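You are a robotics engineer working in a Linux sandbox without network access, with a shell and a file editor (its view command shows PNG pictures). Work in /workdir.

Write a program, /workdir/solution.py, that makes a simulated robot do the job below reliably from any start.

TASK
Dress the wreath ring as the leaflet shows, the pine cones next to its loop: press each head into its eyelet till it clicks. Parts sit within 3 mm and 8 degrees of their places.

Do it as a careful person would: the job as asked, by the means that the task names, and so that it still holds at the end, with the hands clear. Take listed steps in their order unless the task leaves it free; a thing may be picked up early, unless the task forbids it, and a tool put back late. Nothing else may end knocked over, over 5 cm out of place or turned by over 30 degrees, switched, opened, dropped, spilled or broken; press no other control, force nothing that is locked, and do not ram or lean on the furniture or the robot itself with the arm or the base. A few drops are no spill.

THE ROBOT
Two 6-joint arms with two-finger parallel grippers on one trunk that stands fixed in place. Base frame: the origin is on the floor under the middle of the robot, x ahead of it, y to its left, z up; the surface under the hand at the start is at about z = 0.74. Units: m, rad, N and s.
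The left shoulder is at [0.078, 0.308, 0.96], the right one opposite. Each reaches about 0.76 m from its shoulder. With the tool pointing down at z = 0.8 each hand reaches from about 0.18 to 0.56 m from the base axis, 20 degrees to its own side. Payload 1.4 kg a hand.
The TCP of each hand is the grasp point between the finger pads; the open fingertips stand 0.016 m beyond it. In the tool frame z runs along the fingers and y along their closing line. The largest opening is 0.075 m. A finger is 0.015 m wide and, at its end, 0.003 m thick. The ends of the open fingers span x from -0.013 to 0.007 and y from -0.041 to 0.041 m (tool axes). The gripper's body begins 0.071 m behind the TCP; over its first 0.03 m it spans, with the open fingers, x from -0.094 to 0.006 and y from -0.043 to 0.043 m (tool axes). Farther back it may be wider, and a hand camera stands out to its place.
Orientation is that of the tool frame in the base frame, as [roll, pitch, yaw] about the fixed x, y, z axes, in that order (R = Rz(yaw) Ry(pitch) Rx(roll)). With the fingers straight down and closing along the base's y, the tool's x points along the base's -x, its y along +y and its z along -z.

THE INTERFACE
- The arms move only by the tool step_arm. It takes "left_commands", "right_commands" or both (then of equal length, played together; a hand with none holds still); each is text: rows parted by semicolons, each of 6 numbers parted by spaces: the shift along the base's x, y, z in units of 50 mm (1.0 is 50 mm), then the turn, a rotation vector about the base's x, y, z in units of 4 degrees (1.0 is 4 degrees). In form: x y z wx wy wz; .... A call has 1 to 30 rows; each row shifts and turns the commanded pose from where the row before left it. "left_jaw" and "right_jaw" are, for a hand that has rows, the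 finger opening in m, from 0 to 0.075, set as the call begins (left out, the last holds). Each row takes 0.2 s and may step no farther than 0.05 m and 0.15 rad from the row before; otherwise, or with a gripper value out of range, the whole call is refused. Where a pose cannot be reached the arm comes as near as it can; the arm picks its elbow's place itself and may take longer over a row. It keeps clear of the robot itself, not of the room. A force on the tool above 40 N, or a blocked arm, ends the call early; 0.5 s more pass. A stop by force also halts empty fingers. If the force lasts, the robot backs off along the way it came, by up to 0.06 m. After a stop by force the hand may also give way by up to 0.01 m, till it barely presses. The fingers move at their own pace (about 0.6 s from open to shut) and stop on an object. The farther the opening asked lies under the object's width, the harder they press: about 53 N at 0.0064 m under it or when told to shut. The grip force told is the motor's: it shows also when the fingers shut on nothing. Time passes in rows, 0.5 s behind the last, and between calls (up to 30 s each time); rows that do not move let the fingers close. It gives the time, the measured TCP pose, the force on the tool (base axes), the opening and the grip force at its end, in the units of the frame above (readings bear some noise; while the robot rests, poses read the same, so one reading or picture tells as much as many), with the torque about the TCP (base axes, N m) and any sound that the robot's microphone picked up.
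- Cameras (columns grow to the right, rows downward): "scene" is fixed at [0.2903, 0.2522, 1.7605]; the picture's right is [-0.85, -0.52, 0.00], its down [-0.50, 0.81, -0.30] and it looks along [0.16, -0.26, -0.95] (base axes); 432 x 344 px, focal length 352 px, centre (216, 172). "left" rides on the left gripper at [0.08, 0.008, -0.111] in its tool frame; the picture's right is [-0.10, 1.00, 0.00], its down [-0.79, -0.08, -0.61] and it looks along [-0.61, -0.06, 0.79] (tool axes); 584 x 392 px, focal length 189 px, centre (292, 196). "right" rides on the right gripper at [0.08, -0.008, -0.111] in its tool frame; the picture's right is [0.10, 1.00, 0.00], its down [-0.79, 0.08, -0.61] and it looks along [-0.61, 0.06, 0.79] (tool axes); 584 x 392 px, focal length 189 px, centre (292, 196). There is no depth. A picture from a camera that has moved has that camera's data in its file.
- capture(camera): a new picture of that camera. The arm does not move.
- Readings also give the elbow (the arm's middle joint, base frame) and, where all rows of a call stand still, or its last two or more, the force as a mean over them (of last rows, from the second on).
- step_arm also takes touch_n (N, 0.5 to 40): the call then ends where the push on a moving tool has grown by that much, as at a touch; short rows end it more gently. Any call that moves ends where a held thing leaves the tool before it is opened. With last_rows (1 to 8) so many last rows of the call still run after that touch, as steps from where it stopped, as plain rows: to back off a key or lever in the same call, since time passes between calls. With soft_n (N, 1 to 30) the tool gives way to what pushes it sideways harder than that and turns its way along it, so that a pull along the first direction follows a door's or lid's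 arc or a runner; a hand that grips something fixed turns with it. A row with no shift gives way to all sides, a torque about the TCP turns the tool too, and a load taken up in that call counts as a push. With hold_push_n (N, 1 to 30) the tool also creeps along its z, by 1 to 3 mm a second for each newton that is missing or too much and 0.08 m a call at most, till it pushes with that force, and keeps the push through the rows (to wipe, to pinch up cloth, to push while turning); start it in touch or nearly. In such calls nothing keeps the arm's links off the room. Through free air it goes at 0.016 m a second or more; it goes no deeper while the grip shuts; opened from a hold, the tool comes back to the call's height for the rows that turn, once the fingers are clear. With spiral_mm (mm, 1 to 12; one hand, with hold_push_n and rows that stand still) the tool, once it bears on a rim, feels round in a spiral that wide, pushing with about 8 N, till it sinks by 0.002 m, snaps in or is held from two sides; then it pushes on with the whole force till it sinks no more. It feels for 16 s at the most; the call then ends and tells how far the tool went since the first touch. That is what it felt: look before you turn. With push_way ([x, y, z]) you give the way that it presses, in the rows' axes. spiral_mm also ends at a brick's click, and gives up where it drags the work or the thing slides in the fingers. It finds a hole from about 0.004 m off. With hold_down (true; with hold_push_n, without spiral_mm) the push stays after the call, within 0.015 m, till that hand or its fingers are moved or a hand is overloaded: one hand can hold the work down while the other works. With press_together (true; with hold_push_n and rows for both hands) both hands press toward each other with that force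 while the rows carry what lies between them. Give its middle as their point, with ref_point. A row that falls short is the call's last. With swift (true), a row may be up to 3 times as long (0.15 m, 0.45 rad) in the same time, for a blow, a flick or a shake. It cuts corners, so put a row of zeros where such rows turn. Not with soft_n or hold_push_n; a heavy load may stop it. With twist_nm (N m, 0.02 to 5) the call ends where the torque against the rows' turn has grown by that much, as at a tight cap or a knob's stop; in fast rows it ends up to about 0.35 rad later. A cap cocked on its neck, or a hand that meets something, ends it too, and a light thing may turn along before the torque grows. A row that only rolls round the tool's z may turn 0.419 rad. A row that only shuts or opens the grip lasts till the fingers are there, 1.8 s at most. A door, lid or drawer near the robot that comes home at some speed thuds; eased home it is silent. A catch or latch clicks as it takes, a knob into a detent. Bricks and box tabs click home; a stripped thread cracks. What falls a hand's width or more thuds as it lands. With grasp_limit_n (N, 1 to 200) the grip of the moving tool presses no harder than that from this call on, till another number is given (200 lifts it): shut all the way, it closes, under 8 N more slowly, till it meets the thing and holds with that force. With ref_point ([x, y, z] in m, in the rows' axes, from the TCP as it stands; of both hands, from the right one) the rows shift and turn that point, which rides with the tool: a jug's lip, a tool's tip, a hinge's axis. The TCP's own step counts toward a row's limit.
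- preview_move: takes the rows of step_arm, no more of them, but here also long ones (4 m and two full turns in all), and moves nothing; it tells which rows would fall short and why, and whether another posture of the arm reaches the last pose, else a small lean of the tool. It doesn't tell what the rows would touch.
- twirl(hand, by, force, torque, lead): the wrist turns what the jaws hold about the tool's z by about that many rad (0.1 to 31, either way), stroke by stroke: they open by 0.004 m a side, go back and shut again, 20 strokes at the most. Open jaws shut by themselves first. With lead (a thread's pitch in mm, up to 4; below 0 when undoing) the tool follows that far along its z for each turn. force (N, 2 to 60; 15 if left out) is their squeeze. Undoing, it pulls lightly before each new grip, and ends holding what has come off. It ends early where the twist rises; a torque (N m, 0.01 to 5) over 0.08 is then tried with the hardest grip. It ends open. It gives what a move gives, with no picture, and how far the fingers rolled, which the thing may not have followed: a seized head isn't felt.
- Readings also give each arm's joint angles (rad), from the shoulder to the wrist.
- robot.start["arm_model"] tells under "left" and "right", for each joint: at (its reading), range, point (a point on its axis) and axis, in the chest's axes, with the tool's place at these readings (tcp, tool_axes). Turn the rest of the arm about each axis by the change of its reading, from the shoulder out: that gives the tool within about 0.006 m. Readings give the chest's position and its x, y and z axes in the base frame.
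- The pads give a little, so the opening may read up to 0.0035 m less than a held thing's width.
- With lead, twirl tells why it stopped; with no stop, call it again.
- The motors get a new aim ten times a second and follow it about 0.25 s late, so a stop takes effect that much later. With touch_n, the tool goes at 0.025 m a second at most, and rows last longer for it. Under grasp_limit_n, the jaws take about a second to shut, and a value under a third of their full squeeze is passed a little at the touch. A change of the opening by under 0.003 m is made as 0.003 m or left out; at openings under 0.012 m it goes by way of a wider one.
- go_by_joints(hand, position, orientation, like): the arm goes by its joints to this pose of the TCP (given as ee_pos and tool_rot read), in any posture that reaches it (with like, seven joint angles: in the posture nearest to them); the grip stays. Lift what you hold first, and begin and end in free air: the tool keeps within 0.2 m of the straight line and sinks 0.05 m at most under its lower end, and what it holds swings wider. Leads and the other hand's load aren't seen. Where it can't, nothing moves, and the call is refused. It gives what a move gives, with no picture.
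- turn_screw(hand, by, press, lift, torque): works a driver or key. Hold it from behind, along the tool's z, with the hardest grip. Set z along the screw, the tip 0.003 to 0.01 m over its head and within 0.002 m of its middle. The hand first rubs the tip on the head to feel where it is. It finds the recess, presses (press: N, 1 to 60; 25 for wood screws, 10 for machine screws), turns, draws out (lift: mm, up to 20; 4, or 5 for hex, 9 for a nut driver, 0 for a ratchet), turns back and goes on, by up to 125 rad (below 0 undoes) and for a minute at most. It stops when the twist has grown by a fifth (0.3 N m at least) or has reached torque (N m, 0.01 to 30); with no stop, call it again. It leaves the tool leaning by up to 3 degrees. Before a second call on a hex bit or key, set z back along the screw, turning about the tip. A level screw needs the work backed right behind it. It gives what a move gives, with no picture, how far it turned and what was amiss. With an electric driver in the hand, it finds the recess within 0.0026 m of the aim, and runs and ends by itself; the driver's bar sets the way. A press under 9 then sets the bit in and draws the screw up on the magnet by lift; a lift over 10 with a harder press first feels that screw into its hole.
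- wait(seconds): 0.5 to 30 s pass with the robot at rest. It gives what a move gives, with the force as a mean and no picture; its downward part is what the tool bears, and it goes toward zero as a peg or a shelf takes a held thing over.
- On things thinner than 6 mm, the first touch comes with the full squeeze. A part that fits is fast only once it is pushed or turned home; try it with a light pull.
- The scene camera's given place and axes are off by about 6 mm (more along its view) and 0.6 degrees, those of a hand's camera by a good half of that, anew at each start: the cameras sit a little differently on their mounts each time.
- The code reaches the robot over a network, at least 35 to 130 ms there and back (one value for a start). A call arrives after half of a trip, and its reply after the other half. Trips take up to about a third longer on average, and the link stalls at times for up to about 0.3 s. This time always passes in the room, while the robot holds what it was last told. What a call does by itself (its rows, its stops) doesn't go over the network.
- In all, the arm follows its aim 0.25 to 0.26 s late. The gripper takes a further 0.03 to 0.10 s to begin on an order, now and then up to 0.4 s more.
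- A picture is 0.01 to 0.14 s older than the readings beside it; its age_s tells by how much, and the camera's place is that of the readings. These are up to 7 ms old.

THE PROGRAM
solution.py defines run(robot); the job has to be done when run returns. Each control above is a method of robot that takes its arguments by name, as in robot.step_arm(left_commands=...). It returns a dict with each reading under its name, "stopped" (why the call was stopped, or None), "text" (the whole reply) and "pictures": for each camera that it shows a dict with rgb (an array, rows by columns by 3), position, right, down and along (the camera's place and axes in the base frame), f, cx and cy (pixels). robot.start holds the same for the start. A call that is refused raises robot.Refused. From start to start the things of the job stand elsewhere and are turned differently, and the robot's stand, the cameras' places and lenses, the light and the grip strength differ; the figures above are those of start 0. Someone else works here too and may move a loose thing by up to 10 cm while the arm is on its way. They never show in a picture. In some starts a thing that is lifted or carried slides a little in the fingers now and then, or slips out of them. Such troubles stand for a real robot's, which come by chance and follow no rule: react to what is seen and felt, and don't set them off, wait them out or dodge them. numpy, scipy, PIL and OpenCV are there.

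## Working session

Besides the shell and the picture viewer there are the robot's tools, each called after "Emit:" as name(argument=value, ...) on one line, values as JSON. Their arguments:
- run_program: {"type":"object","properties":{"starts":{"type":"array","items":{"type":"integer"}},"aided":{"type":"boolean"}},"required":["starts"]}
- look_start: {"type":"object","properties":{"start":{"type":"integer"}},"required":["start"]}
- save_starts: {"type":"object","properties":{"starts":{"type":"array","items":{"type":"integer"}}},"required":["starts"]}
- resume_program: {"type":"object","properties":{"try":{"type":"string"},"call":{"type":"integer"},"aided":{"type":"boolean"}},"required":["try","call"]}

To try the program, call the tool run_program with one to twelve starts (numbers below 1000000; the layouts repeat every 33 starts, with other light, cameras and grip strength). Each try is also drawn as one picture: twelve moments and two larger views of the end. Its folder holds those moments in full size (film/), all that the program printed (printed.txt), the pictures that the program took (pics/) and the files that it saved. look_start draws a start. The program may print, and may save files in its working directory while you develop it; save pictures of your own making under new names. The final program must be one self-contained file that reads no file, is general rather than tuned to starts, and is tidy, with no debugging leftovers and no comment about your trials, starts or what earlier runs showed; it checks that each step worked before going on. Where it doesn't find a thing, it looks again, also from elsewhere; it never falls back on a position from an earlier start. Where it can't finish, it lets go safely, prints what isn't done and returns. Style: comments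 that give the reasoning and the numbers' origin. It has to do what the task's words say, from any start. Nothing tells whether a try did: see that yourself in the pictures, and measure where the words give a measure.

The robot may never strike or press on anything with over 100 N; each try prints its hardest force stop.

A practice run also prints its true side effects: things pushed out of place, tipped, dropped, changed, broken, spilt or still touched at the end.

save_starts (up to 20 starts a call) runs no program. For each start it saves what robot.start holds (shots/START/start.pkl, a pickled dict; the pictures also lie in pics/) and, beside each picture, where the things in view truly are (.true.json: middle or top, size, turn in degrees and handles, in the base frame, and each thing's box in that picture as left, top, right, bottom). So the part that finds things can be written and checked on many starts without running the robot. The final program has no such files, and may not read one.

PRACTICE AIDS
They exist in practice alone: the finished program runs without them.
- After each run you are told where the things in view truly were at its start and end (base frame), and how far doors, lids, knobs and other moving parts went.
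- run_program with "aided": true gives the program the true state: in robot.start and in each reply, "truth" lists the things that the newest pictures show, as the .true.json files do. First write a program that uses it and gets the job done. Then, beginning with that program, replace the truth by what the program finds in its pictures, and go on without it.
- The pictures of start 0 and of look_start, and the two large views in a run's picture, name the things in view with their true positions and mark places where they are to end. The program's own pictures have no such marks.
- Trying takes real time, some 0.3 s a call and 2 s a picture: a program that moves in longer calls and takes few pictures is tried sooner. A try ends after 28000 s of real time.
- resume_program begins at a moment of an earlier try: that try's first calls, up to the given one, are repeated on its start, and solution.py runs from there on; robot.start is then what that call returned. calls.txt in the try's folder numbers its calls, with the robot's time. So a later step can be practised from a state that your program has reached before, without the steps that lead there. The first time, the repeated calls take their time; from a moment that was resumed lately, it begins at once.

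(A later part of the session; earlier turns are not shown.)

```bash
cd /workdir; ls; wc -l core.py; sed -n 1,420p core.py
```

```text
__pycache__
chk.py
col.py
core.py
core_v1.py
dev1.py
dev2.py
dev3.py
dev4.py
dev5.py
dev6.py
dev7.py
dev8.py
devwrap.py
ed.py
ev.py
exp_ins.py
ey.py
kin.py
lay.py
lay2.py
lib.py
m.pkl
m2.pkl
mk.sh
off.py
pics
runs
sheet.py
shots
sl.py
solution.py
start0
sum.py
t.py
t2.py
v
1076 core.py
"""Dress the wreath ring: press eleven heads into their eyelets in the leaflet's order.

Everything is found with the hand cameras.  The ring's eyelets double as a calibration
target, because the joint readings are off by some degrees.  Units: m, rad, N.
"""
import cv2
import numpy as np
from scipy import ndimage
from scipy.spatial.transform import Rotation

UP = np.array([0.0, 0.0, 1.0])

# ---------------------------------------------------------------- the kit
TABLE = 0.74
DECK = 0.758            # top of the eyelets, and of the boards that the heads stand in
STEM = 0.014            # length of a stem below its collar
RING_RADIUS = 0.135     # to the tips of its leaves
EYELET_RADIUS = 0.102   # the eyelets form a regular 11-gon, the loop between two of them
EYELET_ANGLES = (np.arange(11) + 0.5) * 2 * np.pi / 11
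BOARD = np.array([0.112, 0.068])    # half size of a board, and its two rows of three holes
BOARD_HOLES = np.array([[x, y, 0] for x in (-0.078, 0, 0.078) for y in (-0.038, 0.038)])
# The leaflet's view from above, counter-clockwise from the loop, and its steps 2 to 5.
PATTERN = ['cone', 'succulent', 'rose', 'berries', 'succulent', 'rose',
           'succulent', 'berries', 'rose', 'succulent', 'cone']
STEPS = ['cone', 'succulent', 'rose', 'berries']
# A head as a spheroid: height of its middle over the collar, radius, half height.
SHAPE = {'cone': (0.013, 0.019, 0.019), 'succulent': (0.0095, 0.022, 0.012),
         'rose': (0.015, 0.022, 0.014), 'berries': (0.012, 0.021, 0.015)}
# Looks of each material beside the grey table: hue in degrees in the plane of log(R/G)
# and log(G/B), then the ranges of saturation, log brightness and roughness.
MATERIALS = {
    'table': (0, (0, 0), (-1.4, 0.6), (0, 0.025)),
    'finger': (0, (0, 0), (-4, -1.2), (0, 0.04)),
    'wood': (58, (0.14, 0.9), (-1.4, 0.6), (0, 0.025)),
    'cone': (36, (0.13, 0.6), (-3.5, -0.6), (0.05, 9)),
    'rose': (77, (0.13, 0.4), (-2.0, 0.3), (0.04, 9)),
    'succulent': (178, (0.2, 0.8), (-3.5, -0.6), (0.03, 9)),
    'berries': (-2, (0.6, 2.2), (-3.5, -0.3), (0, 9)),
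    'leaf': (176, (0.1, 0.5), (-0.6, 0.4), (0, 9)),
    'band': (128, (0.12, 0.4), (-1.5, 0.4), (0, 9)),
    'stem': (118, (0.35, 0.9), (-2.5, 0.1), (0, 9)),
}

# Log odds of an eyelet, a logistic fit to pictures of the ring in sun and shade.  The
# columns weigh log(R/G), log G and log(G/B).
EYELET_BIAS = -6.4
EYELET_WEIGHTS = np.array([[17, -3.6, 28],      # the hole, less the band round it
                           [29, 5.9, 37],       # the brass rim, less the band
                           [-24, 4.1, 3],       # the band
                           [-38, -10, -63],     # the spread in the band
                           [-48, 7.5, -24]])    # the spread within the eyelet

# ---------------------------------------------------------------- the arm
JOINTS = [0, 1, 3, 4, 5, 6]     # the third reading is a placeholder
SHOULDER, ELBOW, WRIST = 1, 2, slice(3, 5)
STIFFNESS = np.array([80, 80, 80, 10, 10, 10.0])    # N m per rad of command ahead of a joint
FRICTION = np.array([3.5, 14, 9, 7, 6, 5.5]) * 1e-3  # how far a sliding joint trails, rad
BACKLASH = 0.0025               # play of the base joint to either side
# Leaning the tool forward gives reach and shows the camera the stem under a held head;
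# much more lean would lower the camera onto the other heads.
TILT = 0.61
MOST_TILT = 0.87
EASY_BEND = 0.85                # a straighter elbow sways and settles late
REACH = 0.60                    # from the base joint, with that bend and the usual lean
GRIP_HEIGHT = 0.7795            # of the TCP: the pads then lie on the widest part of any head
GRIP_BACK = 0.005               # the leaning pads touch this far ahead of the TCP
TRAVEL = 0.865                  # TCP height at which a held stem clears the tallest head
# The filter's state: joint offsets, camera mount, offsets that vary with posture, ring pose.
OFFSET, MOUNT, LOCAL, RING = slice(0, 6), slice(6, 12), slice(12, 18), slice(18, 21)
LOCAL_SD = np.array([1.5, 1, 1.5, 2, 2.5, 2.5]) * 1e-3


class Dropped(Exception):
    """The held head has left the fingers."""


class GiveUp(Exception):
    """A step cannot be finished."""


def note(*words):
    pass


# ---------------------------------------------------------------- geometry
def turn(vector):
    return cv2.Rodrigues(np.asarray(vector, float))[0]


def turn_of(matrix):
    return Rotation.from_matrix(matrix).as_rotvec()


def nearest_rotation(columns):
    u, _, vt = np.linalg.svd(np.array(columns).T)
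    return u @ vt


def unit(v):
    return v / np.linalg.norm(v, axis=-1, keepdims=True)


def ahead(heading):
    return np.array([np.cos(heading), np.sin(heading), 0.0])


def tool(heading, tilt):
    """Fingers leaning towards the heading, closing level and across it, camera behind."""
    return turn(heading * UP) @ turn([0, -tilt, 0]) @ np.diag([-1.0, 1.0, -1.0])


def circle(radius, z=0.0, count=16):
    a = np.arange(count) * 2 * np.pi / count
    return np.c_[radius * np.cos(a), radius * np.sin(a), np.full(count, z)]


def grid(half, step):
    a = np.arange(-round(half / step), round(half / step) + 1) * step
    return np.stack(np.meshgrid(a, a, indexing='ij'), -1)


def at_height(xy, z):
    xy = np.asarray(xy, float)[..., :2]
    return np.concatenate([xy, np.full(xy.shape[:-1] + (1,), z)], -1)


def eyelets(ring):
    a = EYELET_ANGLES + ring[2]
    return at_height(ring[:2] + EYELET_RADIUS * np.c_[np.cos(a), np.sin(a)], DECK)


def head_body(kind, foot):
    """Points round a head whose collar is at foot."""
    height, radius, half = SHAPE[kind]
    return foot + np.vstack([circle(radius * r, height + half * z)
                             for r, z in ((0.6, -0.7), (1.1, -0.2), (1.1, 0.5), (0.6, 1.3))])


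class View:
    """A pinhole camera at a pose."""

    def __init__(self, picture, place, axes):
        self.place, self.axes, self.f = place, axes, picture['f']
        self.centre = np.array([picture['cx'], picture['cy']]) - 0.5

    def pixel(self, points):
        q = (points - self.place) @ self.axes
        return q[..., :2] / np.maximum(q[..., 2:], 1e-3) * self.f + self.centre

    def ray(self, pixels):
        return at_height((pixels - self.centre) / self.f, 1.0) @ self.axes.T

    def on_level(self, pixels, z):
        d = self.ray(pixels)
        return self.place + d * (z - self.place[2]) / d[..., 2:]

    def paint(self, mask, points):
        """Blank the outline of a convex body in a mask."""
        if ((points - self.place) @ self.axes[:, 2]).min() > 0.01:
            hull = cv2.convexHull(np.clip(self.pixel(points), -3000, 3000).round().astype(np.int32))
            cv2.fillConvexPoly(mask, hull, 0)


def sample(image, pixels, how=cv2.INTER_LINEAR):
    """The image at any array of pixel positions; zero outside of it."""
    flat = pixels.reshape(-1, pixels.shape[-2], 2).astype(np.float32)
    return cv2.remap(image, flat, None, how).reshape(pixels.shape[:-1] + image.shape[2:])


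# ---------------------------------------------------------------- seeing
def table_colour(rgb, view):
    """Log colour of the table, which fills most of the working area: the white balance."""
    area = at_height(grid(0.22, 0.004) + [0.5, 0.6 * view.place[1]], TABLE)
    colours = np.log(sample(rgb, view.pixel(area)).reshape(-1, 3) + 4)
    colours = colours[colours[:, 1] > np.log(70)]     # not the black hand, nor off the picture
    grey = np.median(colours, 0)
    for spread in (0.08, 0.04):
        grey = np.median(colours[np.linalg.norm(np.diff(colours - grey), axis=1) < spread], 0)
    return grey.astype(np.float32)


def materials(rgb, grey):
    """For each material, how likely each pixel shows it."""
    log = np.log(cv2.GaussianBlur(rgb, (0, 0), 0.7) + 4) - grey
    light = log[..., 1]
    red, yellow = log[..., 0] - light, light - log[..., 2]
    # A median of gradients is large on petals and scales, but not along a single edge.
    slope = np.clip(500 * np.hypot(*np.gradient(light)), 0, 255).astype(np.uint8)
    rough = cv2.medianBlur(slope, 9).astype(np.float32) / 500
    noise = 0.018 + 0.012 * np.exp(-0.7 * light)       # dark pixels have noisy colour
    likely = []
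    for hue, saturation, brightness, roughness in MATERIALS.values():
        c, s = float(np.cos(np.radians(hue))), float(np.sin(np.radians(hue)))
        t = np.clip(red * c + yellow * s, *saturation)
        misfit = (((red - t * c) ** 2 + (yellow - t * s) ** 2) / (noise + 0.07 * t) ** 2
                  + ((light - np.clip(light, *brightness)) / 0.25) ** 2
                  + np.minimum(((rough - np.clip(rough, *roughness)) / 0.012) ** 2, 5))
        likely.append(np.exp(-0.5 * misfit))
    return dict(zip(MATERIALS, likely / (sum(likely) + 0.01)))


def disc(inner, outer, step):
    """Averaging kernel over a disc or an annulus."""
    r = np.linalg.norm(grid(outer + step, step), axis=2)
    k = np.clip((outer - r) / step + 0.5, 0, 1) * (np.clip((r - inner) / step + 0.5, 0, 1) if inner else 1)
    return (k / k.sum()).astype(np.float32)


def average(image, inner, outer, step):
    return cv2.filter2D(image, -1, disc(inner, outer, step))


class Shot:
    """One picture of a hand camera; clear is 1 where the hand does not hide the scene."""

    def __init__(self, rgb, view, clear, grey):
        self.rgb, self.view, self.clear, self.grey = rgb, view, clear, grey
        self._likely = None

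    def likely(self, *names):
        if self._likely is None:
            self._likely = materials(self.rgb, self.grey)
        return sum(self._likely[name] for name in names)

    def mean(self, image, points):
        """Mean over each set of points that is in view; it fades if under half of them are."""
        both = sample(np.dstack([image * self.clear, self.clear]), self.view.pixel(points)).mean(-2)
        return both[..., 0] / np.maximum(both[..., 1], 0.5)

    def head_scores(self, kind, middles):
        """How well a head's outline round each middle is filled with its colour, and no more."""
        _, radius, half = SHAPE[kind]
        sight = unit(middles - self.view.place)
        across = unit(np.cross(sight, UP))
        upward = np.cross(across, sight) * np.sqrt(half ** 2 + (radius ** 2 - half ** 2) * sight[..., 2:] ** 2)
        colour = self.likely(kind, 'leaf', 'stem') if kind == 'succulent' else self.likely(kind)

        def rings(*sizes):
            c = np.vstack([circle(size, count=24) for size in sizes])
            return self.mean(colour, middles[..., None, :] + c[:, :1] * radius * across[..., None, :]
                             + c[:, 1:2] * upward[..., None, :])
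        return rings(0.35, 0.6, 0.8, 0.93) - rings(1.07, 1.2, 1.35)

    def find_head(self, kind, near, within, level=DECK):
        middles = at_height(near[:2] + grid(within, 0.001), level + SHAPE[kind][0])
        scores = ndimage.gaussian_filter(self.head_scores(kind, middles), 1)
        best = np.unravel_index(scores.argmax(), scores.shape)
        return middles[best][:2], scores[best]

    def find_board(self, near):
        """Pose of the board near a place, the evidence for it, and its heads as (kind, place)."""
        step = 0.004
        spots = near[:2] + grid(0.26, step)
        scores = np.array([self.head_scores(kind, at_height(spots, DECK + SHAPE[kind][0])) for kind in STEPS])
        heads = np.maximum(ndimage.maximum_filter(scores.max(0), 3) - 0.25, 0)
        wood = sample(self.likely('wood') * self.clear, self.view.pixel(at_height(spots, DECK)))
        offsets, fits = at_height(grid(0.16, step), 0), []
        yaws = np.radians(np.arange(0, 180, 3))
        for yaw in yaws:
            local = offsets @ turn(yaw * UP)
            beyond = (abs(local[..., :2]) - BOARD).max(2)
            inside, border = beyond < 0, (beyond > 0) & (beyond < 0.02)
            holes = np.zeros(inside.shape, np.float32)
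            holes[tuple((BOARD_HOLES @ turn(-yaw * UP) / step + len(holes) // 2).round().astype(int).T[:2])] = 1
            fits.append(cv2.filter2D(heads, -1, holes, borderType=cv2.BORDER_CONSTANT)
                        + 2 * cv2.filter2D(wood, -1, inside / inside.sum() - border / border.sum(),
                                           borderType=cv2.BORDER_CONSTANT))
        fits = np.array(fits) * (abs(spots - near[:2]).max(2) < 0.16)
        n, i, j = np.unravel_index(fits.argmax(), fits.shape)
        found = []
        for hole in spots[i, j] + (BOARD_HOLES @ turn(-yaws[n] * UP))[:, :2]:
            close = np.linalg.norm(spots - hole, axis=2) < 0.012
            kind, best = np.unravel_index(scores[:, close].argmax(), (len(STEPS), close.sum()))
            note('hole', STEPS[kind], spots[close][best], round(float(scores[:, close].max()), 2))
            if scores[:, close].max() > 0.25:
                found.append((STEPS[kind], spots[close][best]))
        return np.r_[spots[i, j], yaws[n]], fits.max(), found

    def find_ring(self, near, seated):
        """Rough pose of the ring, and the evidence for its place and for its turn."""
        green = self.likely('band', 'leaf', 'succulent', 'stem')
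        bare = self.likely('table')
        centres = at_height(near[:2] + grid(0.2, 0.005), 0)[..., None, :]
        scores = (self.mean(green + self.likely('cone', 'rose', 'berries'),
                            centres + np.vstack([circle(r, DECK, 36) for r in (0.085, 0.102, 0.12)]))
                  - self.mean(1 - bare, centres + circle(0.035, TABLE)) / 2
                  - self.mean(green, centres + circle(0.155, TABLE + 0.01, 36)) / 2)
        centre = centres[np.unravel_index(scores.argmax(), scores.shape)]
        # The loop is a cream cord round a bare eye, 0.13 to 0.18 m from the centre.
        loop = np.array([0.157, 0, DECK]) + circle(1, count=24) * [0.021, 0.012, 0]
        beside = np.array([0.157, 0, DECK]) + circle(1, count=24) * [0.034, 0.024, 0]
        cream = self.likely('rose', 'wood', 'cone')
        yaws = np.radians(np.arange(-180, 180, 2))
        turns = np.array([turn(yaw * UP).T for yaw in yaws])
        centres = (centre + at_height(grid(0.009, 0.003), 0).reshape(-1, 3))[:, None, None]
        evidence = self.mean(cream, centres + loop @ turns) - self.mean(cream, centres + beside @ turns)
        for k in seated:
            spot = eyelets(np.zeros(3))[k] + circle(0.01, SHAPE[PATTERN[k]][0], 8)
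            evidence = evidence + 0.3 * self.mean(self.likely(PATTERN[k]), centres + spot @ turns)
        i, j = np.unravel_index(evidence.argmax(), evidence.shape)
        rival = evidence[:, np.cos(yaws - yaws[j]) < np.cos(0.35)].max()
        return np.r_[(centre[0, :2] + centres[i, 0, 0, :2]) / 2, yaws[j]], scores.max(), evidence[i, j] - rival

    def shows_ring(self, ring):
        """Whether the band lies here: in place, under 4 % of it looks like table or board."""
        band = at_height(ring, 0) + np.vstack([circle(r, DECK, 48) for r in (0.092, 0.112)])
        return self.mean(self.likely('table', 'wood'), band[None])[0] < 0.07

    def eyelet_candidates(self, centre):
        """Pixels that look like eyelets and their log odds, the clearest first."""
        step = 0.001
        pixels = self.view.pixel(at_height(centre[:2] + grid(0.16, step), DECK))
        log = np.log(cv2.GaussianBlur(sample(self.rgb, pixels), (0, 0), 0.7) + 6) - self.grey
        top = np.dstack([log[..., 0] - log[..., 1], log[..., 1], log[..., 1] - log[..., 2]])

        def spread(*ring):
            return np.sqrt(np.maximum(average(top ** 2, *ring, step) - average(top, *ring, step) ** 2, 0))
        band = average(top, 0.008, 0.0115, step)
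        cues = (average(top, 0, 0.003, step) - band, average(top, 0.004, 0.007, step) - band,
                band, spread(0.008, 0.0115), spread(0, 0.007))
        odds = EYELET_BIAS + sum(cue @ weights for cue, weights in zip(cues, EYELET_WEIGHTS))
        odds[average(sample(self.clear, pixels), 0, 0.007, step) < 0.95] = -99
        peaks = (odds == ndimage.maximum_filter(odds, 21)) & (odds > -2)
        order = np.argsort(-odds[peaks])[:20]
        return pixels[peaks][order], odds[peaks][order]

    def eyelet_pixel(self, view, point):
        """Centre of the brass rim near a point, from the contrast across its outer edge."""
        step, reach = 0.0004, 7
        top = sample(np.sqrt(self.rgb), view.pixel(at_height(point[:2] + grid(0.014, step), DECK)), cv2.INTER_CUBIC)
        top = np.dstack([4 * (top[..., 0] - top[..., 1]), 1.5 * (top[..., 1] - top[..., 2]), 0.7 * top.mean(2)])
        edge = average(top, 0.005, 0.007, step) - average(top, 0.0072, 0.0095, step)
        edge[..., 0] = np.maximum(edge[..., 0], 0)
        middle = slice(len(top) // 2 - reach, len(top) // 2 + reach + 1)
        s = (edge ** 2).sum(2)[middle, middle]
        i, j = np.unravel_index(s.argmax(), s.shape)
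        if min(i, j) == 0 or max(i, j) == 2 * reach:
            return None

        def vertex(left, mid, right):
            return 0.5 * (left - right) / (left - 2 * mid + right)
        return view.pixel(point + step * np.array([i - reach + vertex(*s[i - 1:i + 2, j]),
                                                   j - reach + vertex(*s[i, j - 1:j + 2]), 0]))

    def find_stem(self, tip, reach):
        """Pixel of the end of an upright stem (6.4 mm thick, chamfered) expected near tip."""
        view = self.view
        body = tip + np.vstack([circle(0.0022), circle(0.0032, 0.001), circle(0.0032, 0.02)])
        hull = cv2.convexHull(view.pixel(body).astype(np.float32))[:, 0]
        hull = np.vstack([hull, hull[:1]]) - view.pixel(tip)
        length = np.r_[0, np.cumsum(np.linalg.norm(np.diff(hull, axis=0), axis=1))]

        def outline(shift):
            t = (np.arange(0, length[-1]) + shift) % length[-1]
            return np.c_[np.interp(t, length, hull[:, 0]), np.interp(t, length, hull[:, 1])]
        edge = outline(0)
        normal = unit((outline(0.7) - outline(-0.7))[:, ::-1] * [1, -1])
        normal *= np.sign(((edge - edge.mean(0)) * normal).sum(1, keepdims=True))
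        up = view.pixel(tip + 0.006 * UP) - view.pixel(tip)      # the head hides the rest
        edge, normal = edge[edge @ up < up @ up], normal[edge @ up < up @ up]
        end = normal @ unit(up) < -0.5
        weight = np.where(end, 0.5 / end.sum(), 0.5 / (~end).sum())

        def across(image, centres, out):
            return sample(image, centres[:, None] + edge + out * normal)
        green = self.likely('stem') + 0.5 * self.likely('band')
        centres = view.pixel(tip) + grid(reach, 0.5).reshape(-1, 2)
        score = (across(green, centres, -1.5) + across(green, centres, -3)
                 - across(green, centres, 1.5) - across(green, centres, 3)) @ weight / 2
        centres = centres[score.argmax()] + grid(1.5, 0.1).reshape(-1, 2)
        root = np.sqrt(self.rgb + 2)
        contrast = np.linalg.norm(across(root, centres, 0.7) - across(root, centres, -0.7), axis=2) ** 0.7
        return centres[(contrast @ weight).argmax()], score.max()


# ---------------------------------------------------------------- one arm
class Arm:
    """An arm with its camera: kinematics, a Kalman filter for their errors, and moves."""

    def __init__(self, robot, hand):
        self.robot, self.hand, self.side = robot, hand, 1 if hand == 'left' else -1
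        model, chest = robot.start['arm_model'][hand], np.array(robot.start['chest position'])
        self.zero, self.limits = np.array(model['at'])[JOINTS], np.array(model['range'])[JOINTS]
        self.pivots, self.axes = (model['point'] + chest)[JOINTS], unit(np.array(model['axis'])[JOINTS])
        self.tcp0, self.tool0 = model['tcp'] + chest, nearest_rotation(model['tool_axes'])
        self.base = self.pivots[0, :2]
        self.state = np.zeros(21)
        # Spreads: the wrist reads some degrees off, the camera sits some mm and 0.3 degrees off.
        self.cov = np.diag(np.r_[0.008, 0.012, 0.015, 0.03, 0.03, 0.05, [0.004] * 3, [0.003] * 3,
                                 LOCAL_SD, 0.05, 0.05, 0.3] ** 2)
        self.q = self.q_seen = np.array(robot.start[hand + '_joint angles'])[JOINTS]
        self.play = np.zeros(6)
        self.grey = self.held = None
        self.tip = self.upright = self.source = None     # of a held head: stem's end and axis, where from
        self.snapped = False
        self.read(robot.start)
        self.command, self.in_step = self.reading, False
        self.mount = self.camera_in_tool(robot.start['pictures'][hand])

    # -- kinematics
    def chain(self, q):
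        """TCP, tool axes, and each joint's axis and pivot at these joint angles."""
        rotation, shift, axes, pivots = np.eye(3), np.zeros(3), [], []
        for axis, pivot, angle in zip(self.axes, self.pivots, q - self.zero):
            axes.append(rotation @ axis)
            pivots.append(rotation @ pivot + shift)
            rotation = rotation @ turn(axis * angle)
            shift = pivots[-1] - rotation @ pivot
        return rotation @ self.tcp0 + shift, rotation @ self.tool0, np.array(axes), np.array(pivots)

    def joints_for(self, place, axes, seed=None):
        """Joint angles for a pose, and by how much they miss it."""
        q, weight = self.q if seed is None else seed, np.array([1, 1, 1, 0.2, 0.2, 0.2])
        lowest = self.limits[:, 0] + 0.3 * (np.arange(6) == ELBOW)     # never a straight elbow
        for _ in range(40):
            p, r, joint_axes, pivots = self.chain(q)
            miss = np.r_[place - p, turn_of(axes @ r.T)] * weight
            if np.linalg.norm(miss) < 1e-6:
                break
            jac = np.c_[np.cross(joint_axes, p - pivots), joint_axes].T * weight[:, None]
```

```bash
cd /workdir; sed -n 420,760p core.py
```

```text
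            jac = np.c_[np.cross(joint_axes, p - pivots), joint_axes].T * weight[:, None]
            step = np.linalg.solve(jac.T @ jac + 1e-5 * np.eye(6), jac.T @ miss)
            q = np.clip(q + step * min(1, 0.4 / (abs(step).max() + 1e-9)), lowest, self.limits[:, 1])
        return q, np.linalg.norm(miss)

    def read(self, reply):
        self.reply, self.width = reply, reply[self.hand + '_width']
        self.reading = (np.array(reply[self.hand + '_ee_pos']),
                        Rotation.from_euler('xyz', reply[self.hand + '_tool_rot']).as_matrix())
        # The pose reads steadier than the joint angles do, so take the angles from it.
        told = np.array(reply[self.hand + '_joint angles'])[JOINTS]
        q = self.joints_for(*self.reading, told)[0]
        q = q if abs(q - told).max() < 0.012 else told
        if abs(q[0] - self.q[0]) > 0.0006:
            self.play[0] = np.clip(self.play[0] - q[0] + self.q[0], -BACKLASH, BACKLASH)
        self.q = q
        self.snapped |= 'snap' in reply['text']

    def error(self, state=None):
        state = self.state if state is None else state
        return state[OFFSET] + state[LOCAL] + self.play

    def pose(self):
        """Where the tool truly is."""
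        return self.chain(self.q + self.error())[:2]

    def point(self, tip):
        """A point given in the tool frame, and its motion for a turn of each joint."""
        p, r, axes, pivots = self.chain(self.q + self.error())
        return p + r @ tip, np.cross(axes, p + r @ tip - pivots).T

    def bearing(self, xy):
        return np.arctan2(*(xy[:2] - self.base)[::-1])

    def distance(self, xy):
        return np.linalg.norm(xy[:2] - self.base)

    # -- moves
    def send(self, poses, jaw=None):
        rows = []
        for place, axes in poses:
            shift, swing = place - self.command[0], turn_of(axes @ self.command[1].T)
            parts = int(max(np.linalg.norm(shift) / 0.049, np.linalg.norm(swing) / 0.145)) + 1   # a row's limits
            rows += [' '.join('%.5f' % v for v in np.r_[shift / 0.05, swing / np.radians(4)] / parts)] * parts
            self.command = place, axes
        for first in range(0, len(rows), 30):
            order = {self.hand + '_commands': ';'.join(rows[first:first + 30])}
            if jaw is not None:
                order[self.hand + '_jaw'] = jaw
            self.read(self.robot.step_arm(**order))
            if self.reply['stopped'] or 'commanded pose is now' in self.reply['text']:
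                note('stop', self.reply['stopped'])
                self.command, self.in_step = self.reading, False
                break
        if self.held and self.width < 0.025:
            raise Dropped

    def resync(self):
        """Rows are relative, and their origin creeps by some mm; an absolute move resets it."""
        place, axes = self.reading
        try:
            self.read(self.robot.go_by_joints(
                hand=self.hand, position=list(place), like=self.reply[self.hand + '_joint angles'],
                orientation=list(Rotation.from_matrix(axes).as_euler('xyz'))))
        except self.robot.Refused as e:
            note('refused', e)
            return
        self.command, self.in_step = (place, axes), True

    def go(self, place, axes, step=0.03, jaw=None):
        """Move straight to a true pose; each joint is sent past its goal by its friction."""
        goal, miss = self.joints_for(np.asarray(place, float), axes, self.q + self.error())
        if miss > 0.001:
            note('unreachable', place, miss)
            raise GiveUp('out of reach')
        goal = goal - self.error()
        way = goal - self.q
        place, axes = self.chain(goal + FRICTION * np.sign(way) * (abs(way) > 0.3 * FRICTION))[:2]
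        p, r = self.command
        swing = turn_of(axes @ r.T)
        count = int(max(np.linalg.norm(place - p) / step, np.linalg.norm(swing) / 0.12,
                        abs(way[ELBOW]) / 0.15)) + 1
        shares = np.arange(1, count + 1) / count
        if goal[ELBOW] < 0.9:     # near full stretch the elbow swings far and settles late
            shares = np.r_[shares[:-1], 1 - np.array([0.6, 0.3, 0.1, 0, 0]) / count]
        self.send([(p + (place - p) * t, turn(swing * t) @ r) for t in shares], jaw)

    def drive(self, *goals):
        """Command joint angles, one row for each set."""
        self.send([self.chain(q)[:2] for q in goals])

    def jaws(self, opening):
        self.send([self.command] * 4, opening)

    def reaches(self, place, axes, bend=EASY_BEND):
        q, miss = self.joints_for(place, axes, self.q + self.error())
        return miss < 0.001 and q[ELBOW] > bend

    def leaning(self, place, heading, tilt):
        """The tool, leaning as much more than tilt as it takes to work at a place."""
        for lean in np.arange(tilt, MOST_TILT, 0.02):
            if self.reaches(place + 0.035 * UP, tool(heading, lean), 0.8):
                return tool(heading, lean)
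        raise GiveUp('a place is out of reach')

    def go_near(self, place, axes, step=0.03, jaw=None):
        """Go to a pose in free air, drawn back till the elbow is well bent."""
        nearer = (place - back * ahead(self.bearing(place)) for back in np.arange(0, 0.3, 0.01))
        self.go(next((p for p in nearer if self.reaches(p, axes)), place), axes, step, jaw)

    def rise(self):
        """Straight up out of the heads, then on to the travelling height."""
        place, axes = self.pose()
        if place[2] < GRIP_HEIGHT + 0.02 and self.reaches(place + 0.03 * UP, axes, 0.4):
            self.go(place + 0.03 * UP, axes, 0.012)
        if place[2] < TRAVEL - 0.01:
            self.go_near(at_height(place, TRAVEL), axes, 0.02)
        if not self.in_step:
            self.resync()

    def let_go(self):
        """Open by 6 mm a side: clear of the head, and still clear of its neighbours."""
        self.held, opening = None, min(self.width + 0.012, 0.075)
        for _ in range(4):      # a stop by force halts the fingers too
            self.jaws(opening)
            if self.width > opening - 0.004:
                break

    def park(self):
        self.rise()
        self.go([0.33, 0.32 * self.side, 0.97], tool(0.1 * self.side, 0.4))

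    # -- looks
    def view(self, state=None):
        """The last picture's camera, moved by the errors of the joints and of its mount."""
        state = self.state if state is None else state
        place, axes, joint_axes, pivots = self.as_read
        place, axes = place + axes @ state[MOUNT][3:], axes @ turn(state[MOUNT][:3])
        for axis, pivot, angle in list(zip(joint_axes, pivots, self.error(state)))[::-1]:
            r = turn(axis * angle)
            place, axes = pivot + r @ (place - pivot), r @ axes
        return View(self.picture, place, axes)

    def camera_in_tool(self, picture):
        return self.reading[1].T @ (picture['position'] - self.reading[0])

    def look(self):
        for _ in range(4):
            reply = self.robot.capture(camera=self.hand)
            self.picture = picture = reply['pictures'][self.hand]
            self.snapped |= 'snap' in reply['text']
            if np.linalg.norm(self.camera_in_tool(picture) - self.mount) < 0.0008:
                break
            note('moving', self.camera_in_tool(picture) - self.mount)
            self.read(self.robot.wait(seconds=0.5))      # the arm had not come to rest
        axes = nearest_rotation([picture['right'], picture['down'], picture['along']])
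        self.as_read = (np.array(picture['position']), axes) + self.chain(self.q)[2:]
        # What was learnt about the posture's own errors fades as the posture changes.
        keep = 0.9 * np.exp(-np.linalg.norm(self.q - self.q_seen) / 0.5)
        self.q_seen = self.q
        self.state[LOCAL] *= keep
        self.cov[LOCAL] *= keep
        self.cov[:, LOCAL] *= keep
        self.cov[LOCAL, LOCAL] += np.diag((1 - keep ** 2) * LOCAL_SD ** 2)
        rgb, view = picture['rgb'].astype(np.float32), self.view()
        if self.grey is None:
            self.grey = table_colour(rgb, view)
        return Shot(rgb, view, self.unhidden(view, rgb.shape[:2]), self.grey)

    def unhidden(self, view, shape):
        """Mask without the wedge-shaped fingers, the gripper's body and a held head."""
        mask, (place, axes), w = np.ones(shape, np.float32), self.pose(), self.width / 2
        finger = np.array([[0.005, w - 0.002, 0.018], [-0.008, w - 0.002, 0.019], [0.005, w + 0.006, 0.018],
                           [0.009, w - 0.002, -0.07], [0.009, w + 0.04, -0.045], [0.009, w + 0.04, -0.07],
                           [-0.06, w - 0.002, -0.07]])
        for mirror in (1, -1):
            view.paint(mask, place + finger * [1, mirror, 1] @ axes.T)
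        mask[int(view.pixel(place + axes @ [-0.05, 0, -0.07])[1]):] = 0     # the picture is upside down
        if self.held:
            tip = place + axes @ self.tip
            view.paint(mask, head_body(self.held, tip + STEM * UP))
            view.paint(mask, tip + np.vstack([circle(0.0035), circle(0.0035, STEM)]))
        return mask

    def survey(self, target, heading):
        """Look at a spot from 0.35 m up, so that all round it lies below the fingertips."""
        self.rise()
        self.go_near(at_height(target, 1.02) - 0.14 * ahead(heading), tool(heading, 0.38), 0.04)
        return self.look()

    # -- the filter
    def expect_ring(self, ring, spread, turn_spread):
        self.state[RING] = ring
        self.cov[RING], self.cov[:, RING] = 0, 0
        self.cov[RING, RING] = np.diag([spread, spread, turn_spread]) ** 2

    def fit(self, numbers, pixels, noise, state, rounds):
        """Iterated Kalman update with eyelets seen at these pixels; outliers count less."""
        def misfit(x):
            return (self.view(x).pixel(eyelets(x[RING])[numbers]) - pixels).ravel() / noise
        prior = np.linalg.inv(self.cov)
        for i in range(rounds):
            e = misfit(state)
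            jac = np.array([misfit(state + d) - e for d in 1e-6 * np.eye(len(state))]).T / 1e-6
            weight = 1 / np.sqrt(1 + (e / 2) ** 2) if i else np.ones(len(e))
            information = prior + jac.T @ (jac * weight[:, None])
            state = state - np.linalg.solve(information, prior @ (state - self.state) + jac.T @ (weight * e))
        return state, np.linalg.inv(information), (state - self.state) @ prior @ (state - self.state)

    def see_ring(self, shot, seated, within):
        """Update the ring and the calibration; gives the eyelets seen, none if they do not fit."""
        holes = eyelets(self.state[RING])
        for k in seated:
            shot.view.paint(shot.clear, head_body(PATTERN[k], holes[k]))
        free = np.array([k for k in range(11) if k not in seated])
        pixels, scores = shot.eyelet_candidates(self.state[RING])
        best, best_value = None, 0
        for i in range(min(5, len(pixels))):
            # Pair one spot with its nearest eyelet and let the others follow.
            gaps = np.linalg.norm(holes[free] - shot.view.on_level(pixels[i], DECK), axis=1)
            if gaps.min() > within:
                continue
            state, numbers, spots = self.state, free[[gaps.argmin()]], [i]
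            for tolerance in (0.012, 0.009, 0.006, 0.004):
                state, _, surprise = self.fit(numbers, pixels[spots], 0.5, state, 2)
                gaps = np.linalg.norm(self.view(state).on_level(pixels, DECK)[:, None]
                                      - eyelets(state[RING])[free], axis=2)
                close = gaps.min(0) < tolerance
                numbers, spots = free[close], gaps.argmin(0)[close]
                if not close.any():
                    break
            value = np.minimum(scores[spots] + 3, 8).sum() - 0.15 * surprise
            if value > best_value:
                best, best_value = (state, numbers), value
            if len(numbers) >= min(len(free), 6):
                break
        if best is None:
            note('ring: no match')
            return []
        state, numbers = best
        view, holes = self.view(state), eyelets(state[RING])
        # Only eyelets seen at over 20 degrees, with the whole rim in view, are measured.
        plain = [k for k in free if sample(shot.clear, view.pixel(holes[k] + circle(0.007))).min() > 0.5
                 and unit(view.place - holes[k])[2] > 0.34]
        seen = {k: shot.eyelet_pixel(view, holes[k]) for k in plain if k in numbers}
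        seen = {int(k): pixel for k, pixel in seen.items() if pixel is not None}
        if not seen or len(seen) < 0.55 * len(plain):
            note('ring: too few', list(seen), plain)
            return []
        state, cov, surprise = self.fit(list(seen), np.array(list(seen.values())), 0.25, state, 4)
        note('ring', len(seen), len(plain), round(surprise), state[RING])
        shot.view = self.view(state)
        if surprise > 60 or not shot.shows_ring(state[RING]):
            note('ring: rejected')
            return []
        self.state, self.cov = state, cov
        return list(seen)


# ---------------------------------------------------------------- the job
class Job:
    def __init__(self, robot):
        self.arms = [Arm(robot, 'left'), Arm(robot, 'right')]
        # The first looks go to the middle of the table and to either side of it.
        self.ring = np.array([0.52, 0.0, 0.0])
        self.boards = {arm: np.array([0.52, 0.27 * arm.side, 0.0]) for arm in self.arms}
        self.heads = {arm: [] for arm in self.arms}      # (kind, place) on the arm's board
        self.seated, self.silent = [], []                # filled eyelets; those without a snap
        self.active = None

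    def use(self, arm):
        """One arm works at a time; the other waits at its side."""
        if self.active not in (None, arm):
            self.active.park()
        self.active = arm

    # -- the ring
    def see_ring(self, arm, shot, within):
        seen = arm.see_ring(shot, self.seated, within)
        if seen:
            self.ring = arm.state[RING].copy()
        return seen

    def find_ring(self, arm):
        """Search from above, from several sides if need be."""
        for swing in (-0.3, 0.0, -0.6, 0.4, -0.3, 0.7, 0.2, -0.8):
            shot = arm.survey(self.ring, arm.bearing(self.ring) + swing * arm.side)
            ring, place_score, turn_score = shot.find_ring(self.ring, self.seated)
            note('find_ring', ring, place_score, turn_score)
            if place_score > 0.45:
                self.ring = ring
                if turn_score > 0.15:
                    arm.expect_ring(ring, 0.03, 0.1)
                    self.see_ring(arm, shot, 0.028)
                    return
        raise GiveUp('the ring was not found')

    def calibrate(self, arm):
        """Views of the eyelets in differing postures give the offsets of joints and camera."""
        self.find_ring(arm)
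        views = 0
        # Heading, tilt, height and distance short of the ring's centre.
        for heading, tilt, z, back in ((0.5, 0.4, 0.94, 0.09), (1.1, 0.5, 0.87, 0.05), (0.1, 0.6, 0.85, 0.08),
                                       (0.6, 0.2, 0.86, 0.12), (0.55, TILT, 0.83, 0.06)):
            for _ in range(3):
                way = -heading * arm.side
                arm.go_near(at_height(self.ring, z) - back * ahead(way), tool(way, tilt))
                if len(self.see_ring(arm, arm.look(), 0.04)) >= 3:
                    views += 1
                    break
                self.find_ring(arm)
        if views < 3:
            raise GiveUp('the eyelets were not seen well enough')

    def tow(self, arm, shift):
        """Draw the ring along with the shut fingers inside it."""
        self.find_ring(arm)
        way = at_height(unit(shift), 0)
        hook = at_height(self.ring, TABLE + 0.012) + 0.025 * way
        axes = arm.leaning(hook + 0.016 * UP, arm.bearing(hook), 0.35)
        hook = hook - axes @ [0, 0, 0.016]           # from the fingertips back to the TCP
        arm.go_near(at_height(hook, TRAVEL), axes, jaw=0.0)
        arm.resync()
        arm.go(hook + 0.035 * UP, axes)
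        arm.go(hook, axes, 0.01)
        note('hook', arm.pose()[0] - hook, arm.reply[arm.hand + '_wrist_force'])
        if arm.pose()[0][2] < hook[2] + 0.006:       # else it stands on something
            # The fingertips meet the inner wall about 0.075 m from the centre.
            arm.go(hook + at_height(shift, 0) + 0.05 * way, axes, 0.008)
            note('towed', arm.pose()[0] + axes @ [0, 0, 0.016], arm.reply[arm.hand + '_wrist_force'])
            arm.go(arm.pose()[0] - 0.025 * way, axes)
            self.ring[:2] += shift
        self.find_ring(arm)

    def bring_within_reach(self, tasks):
        """Tow the ring if an eyelet of these (arm, eyelet) pairs is too far for its arm."""
        def excess(shifts):
            return np.max([np.linalg.norm(eyelets(self.ring)[k, :2] + shifts - arm.base, axis=-1)
                           for arm, k in tasks], 0) - GRIP_BACK - REACH
        for _ in range(4):
            if excess(0) < 0:
```

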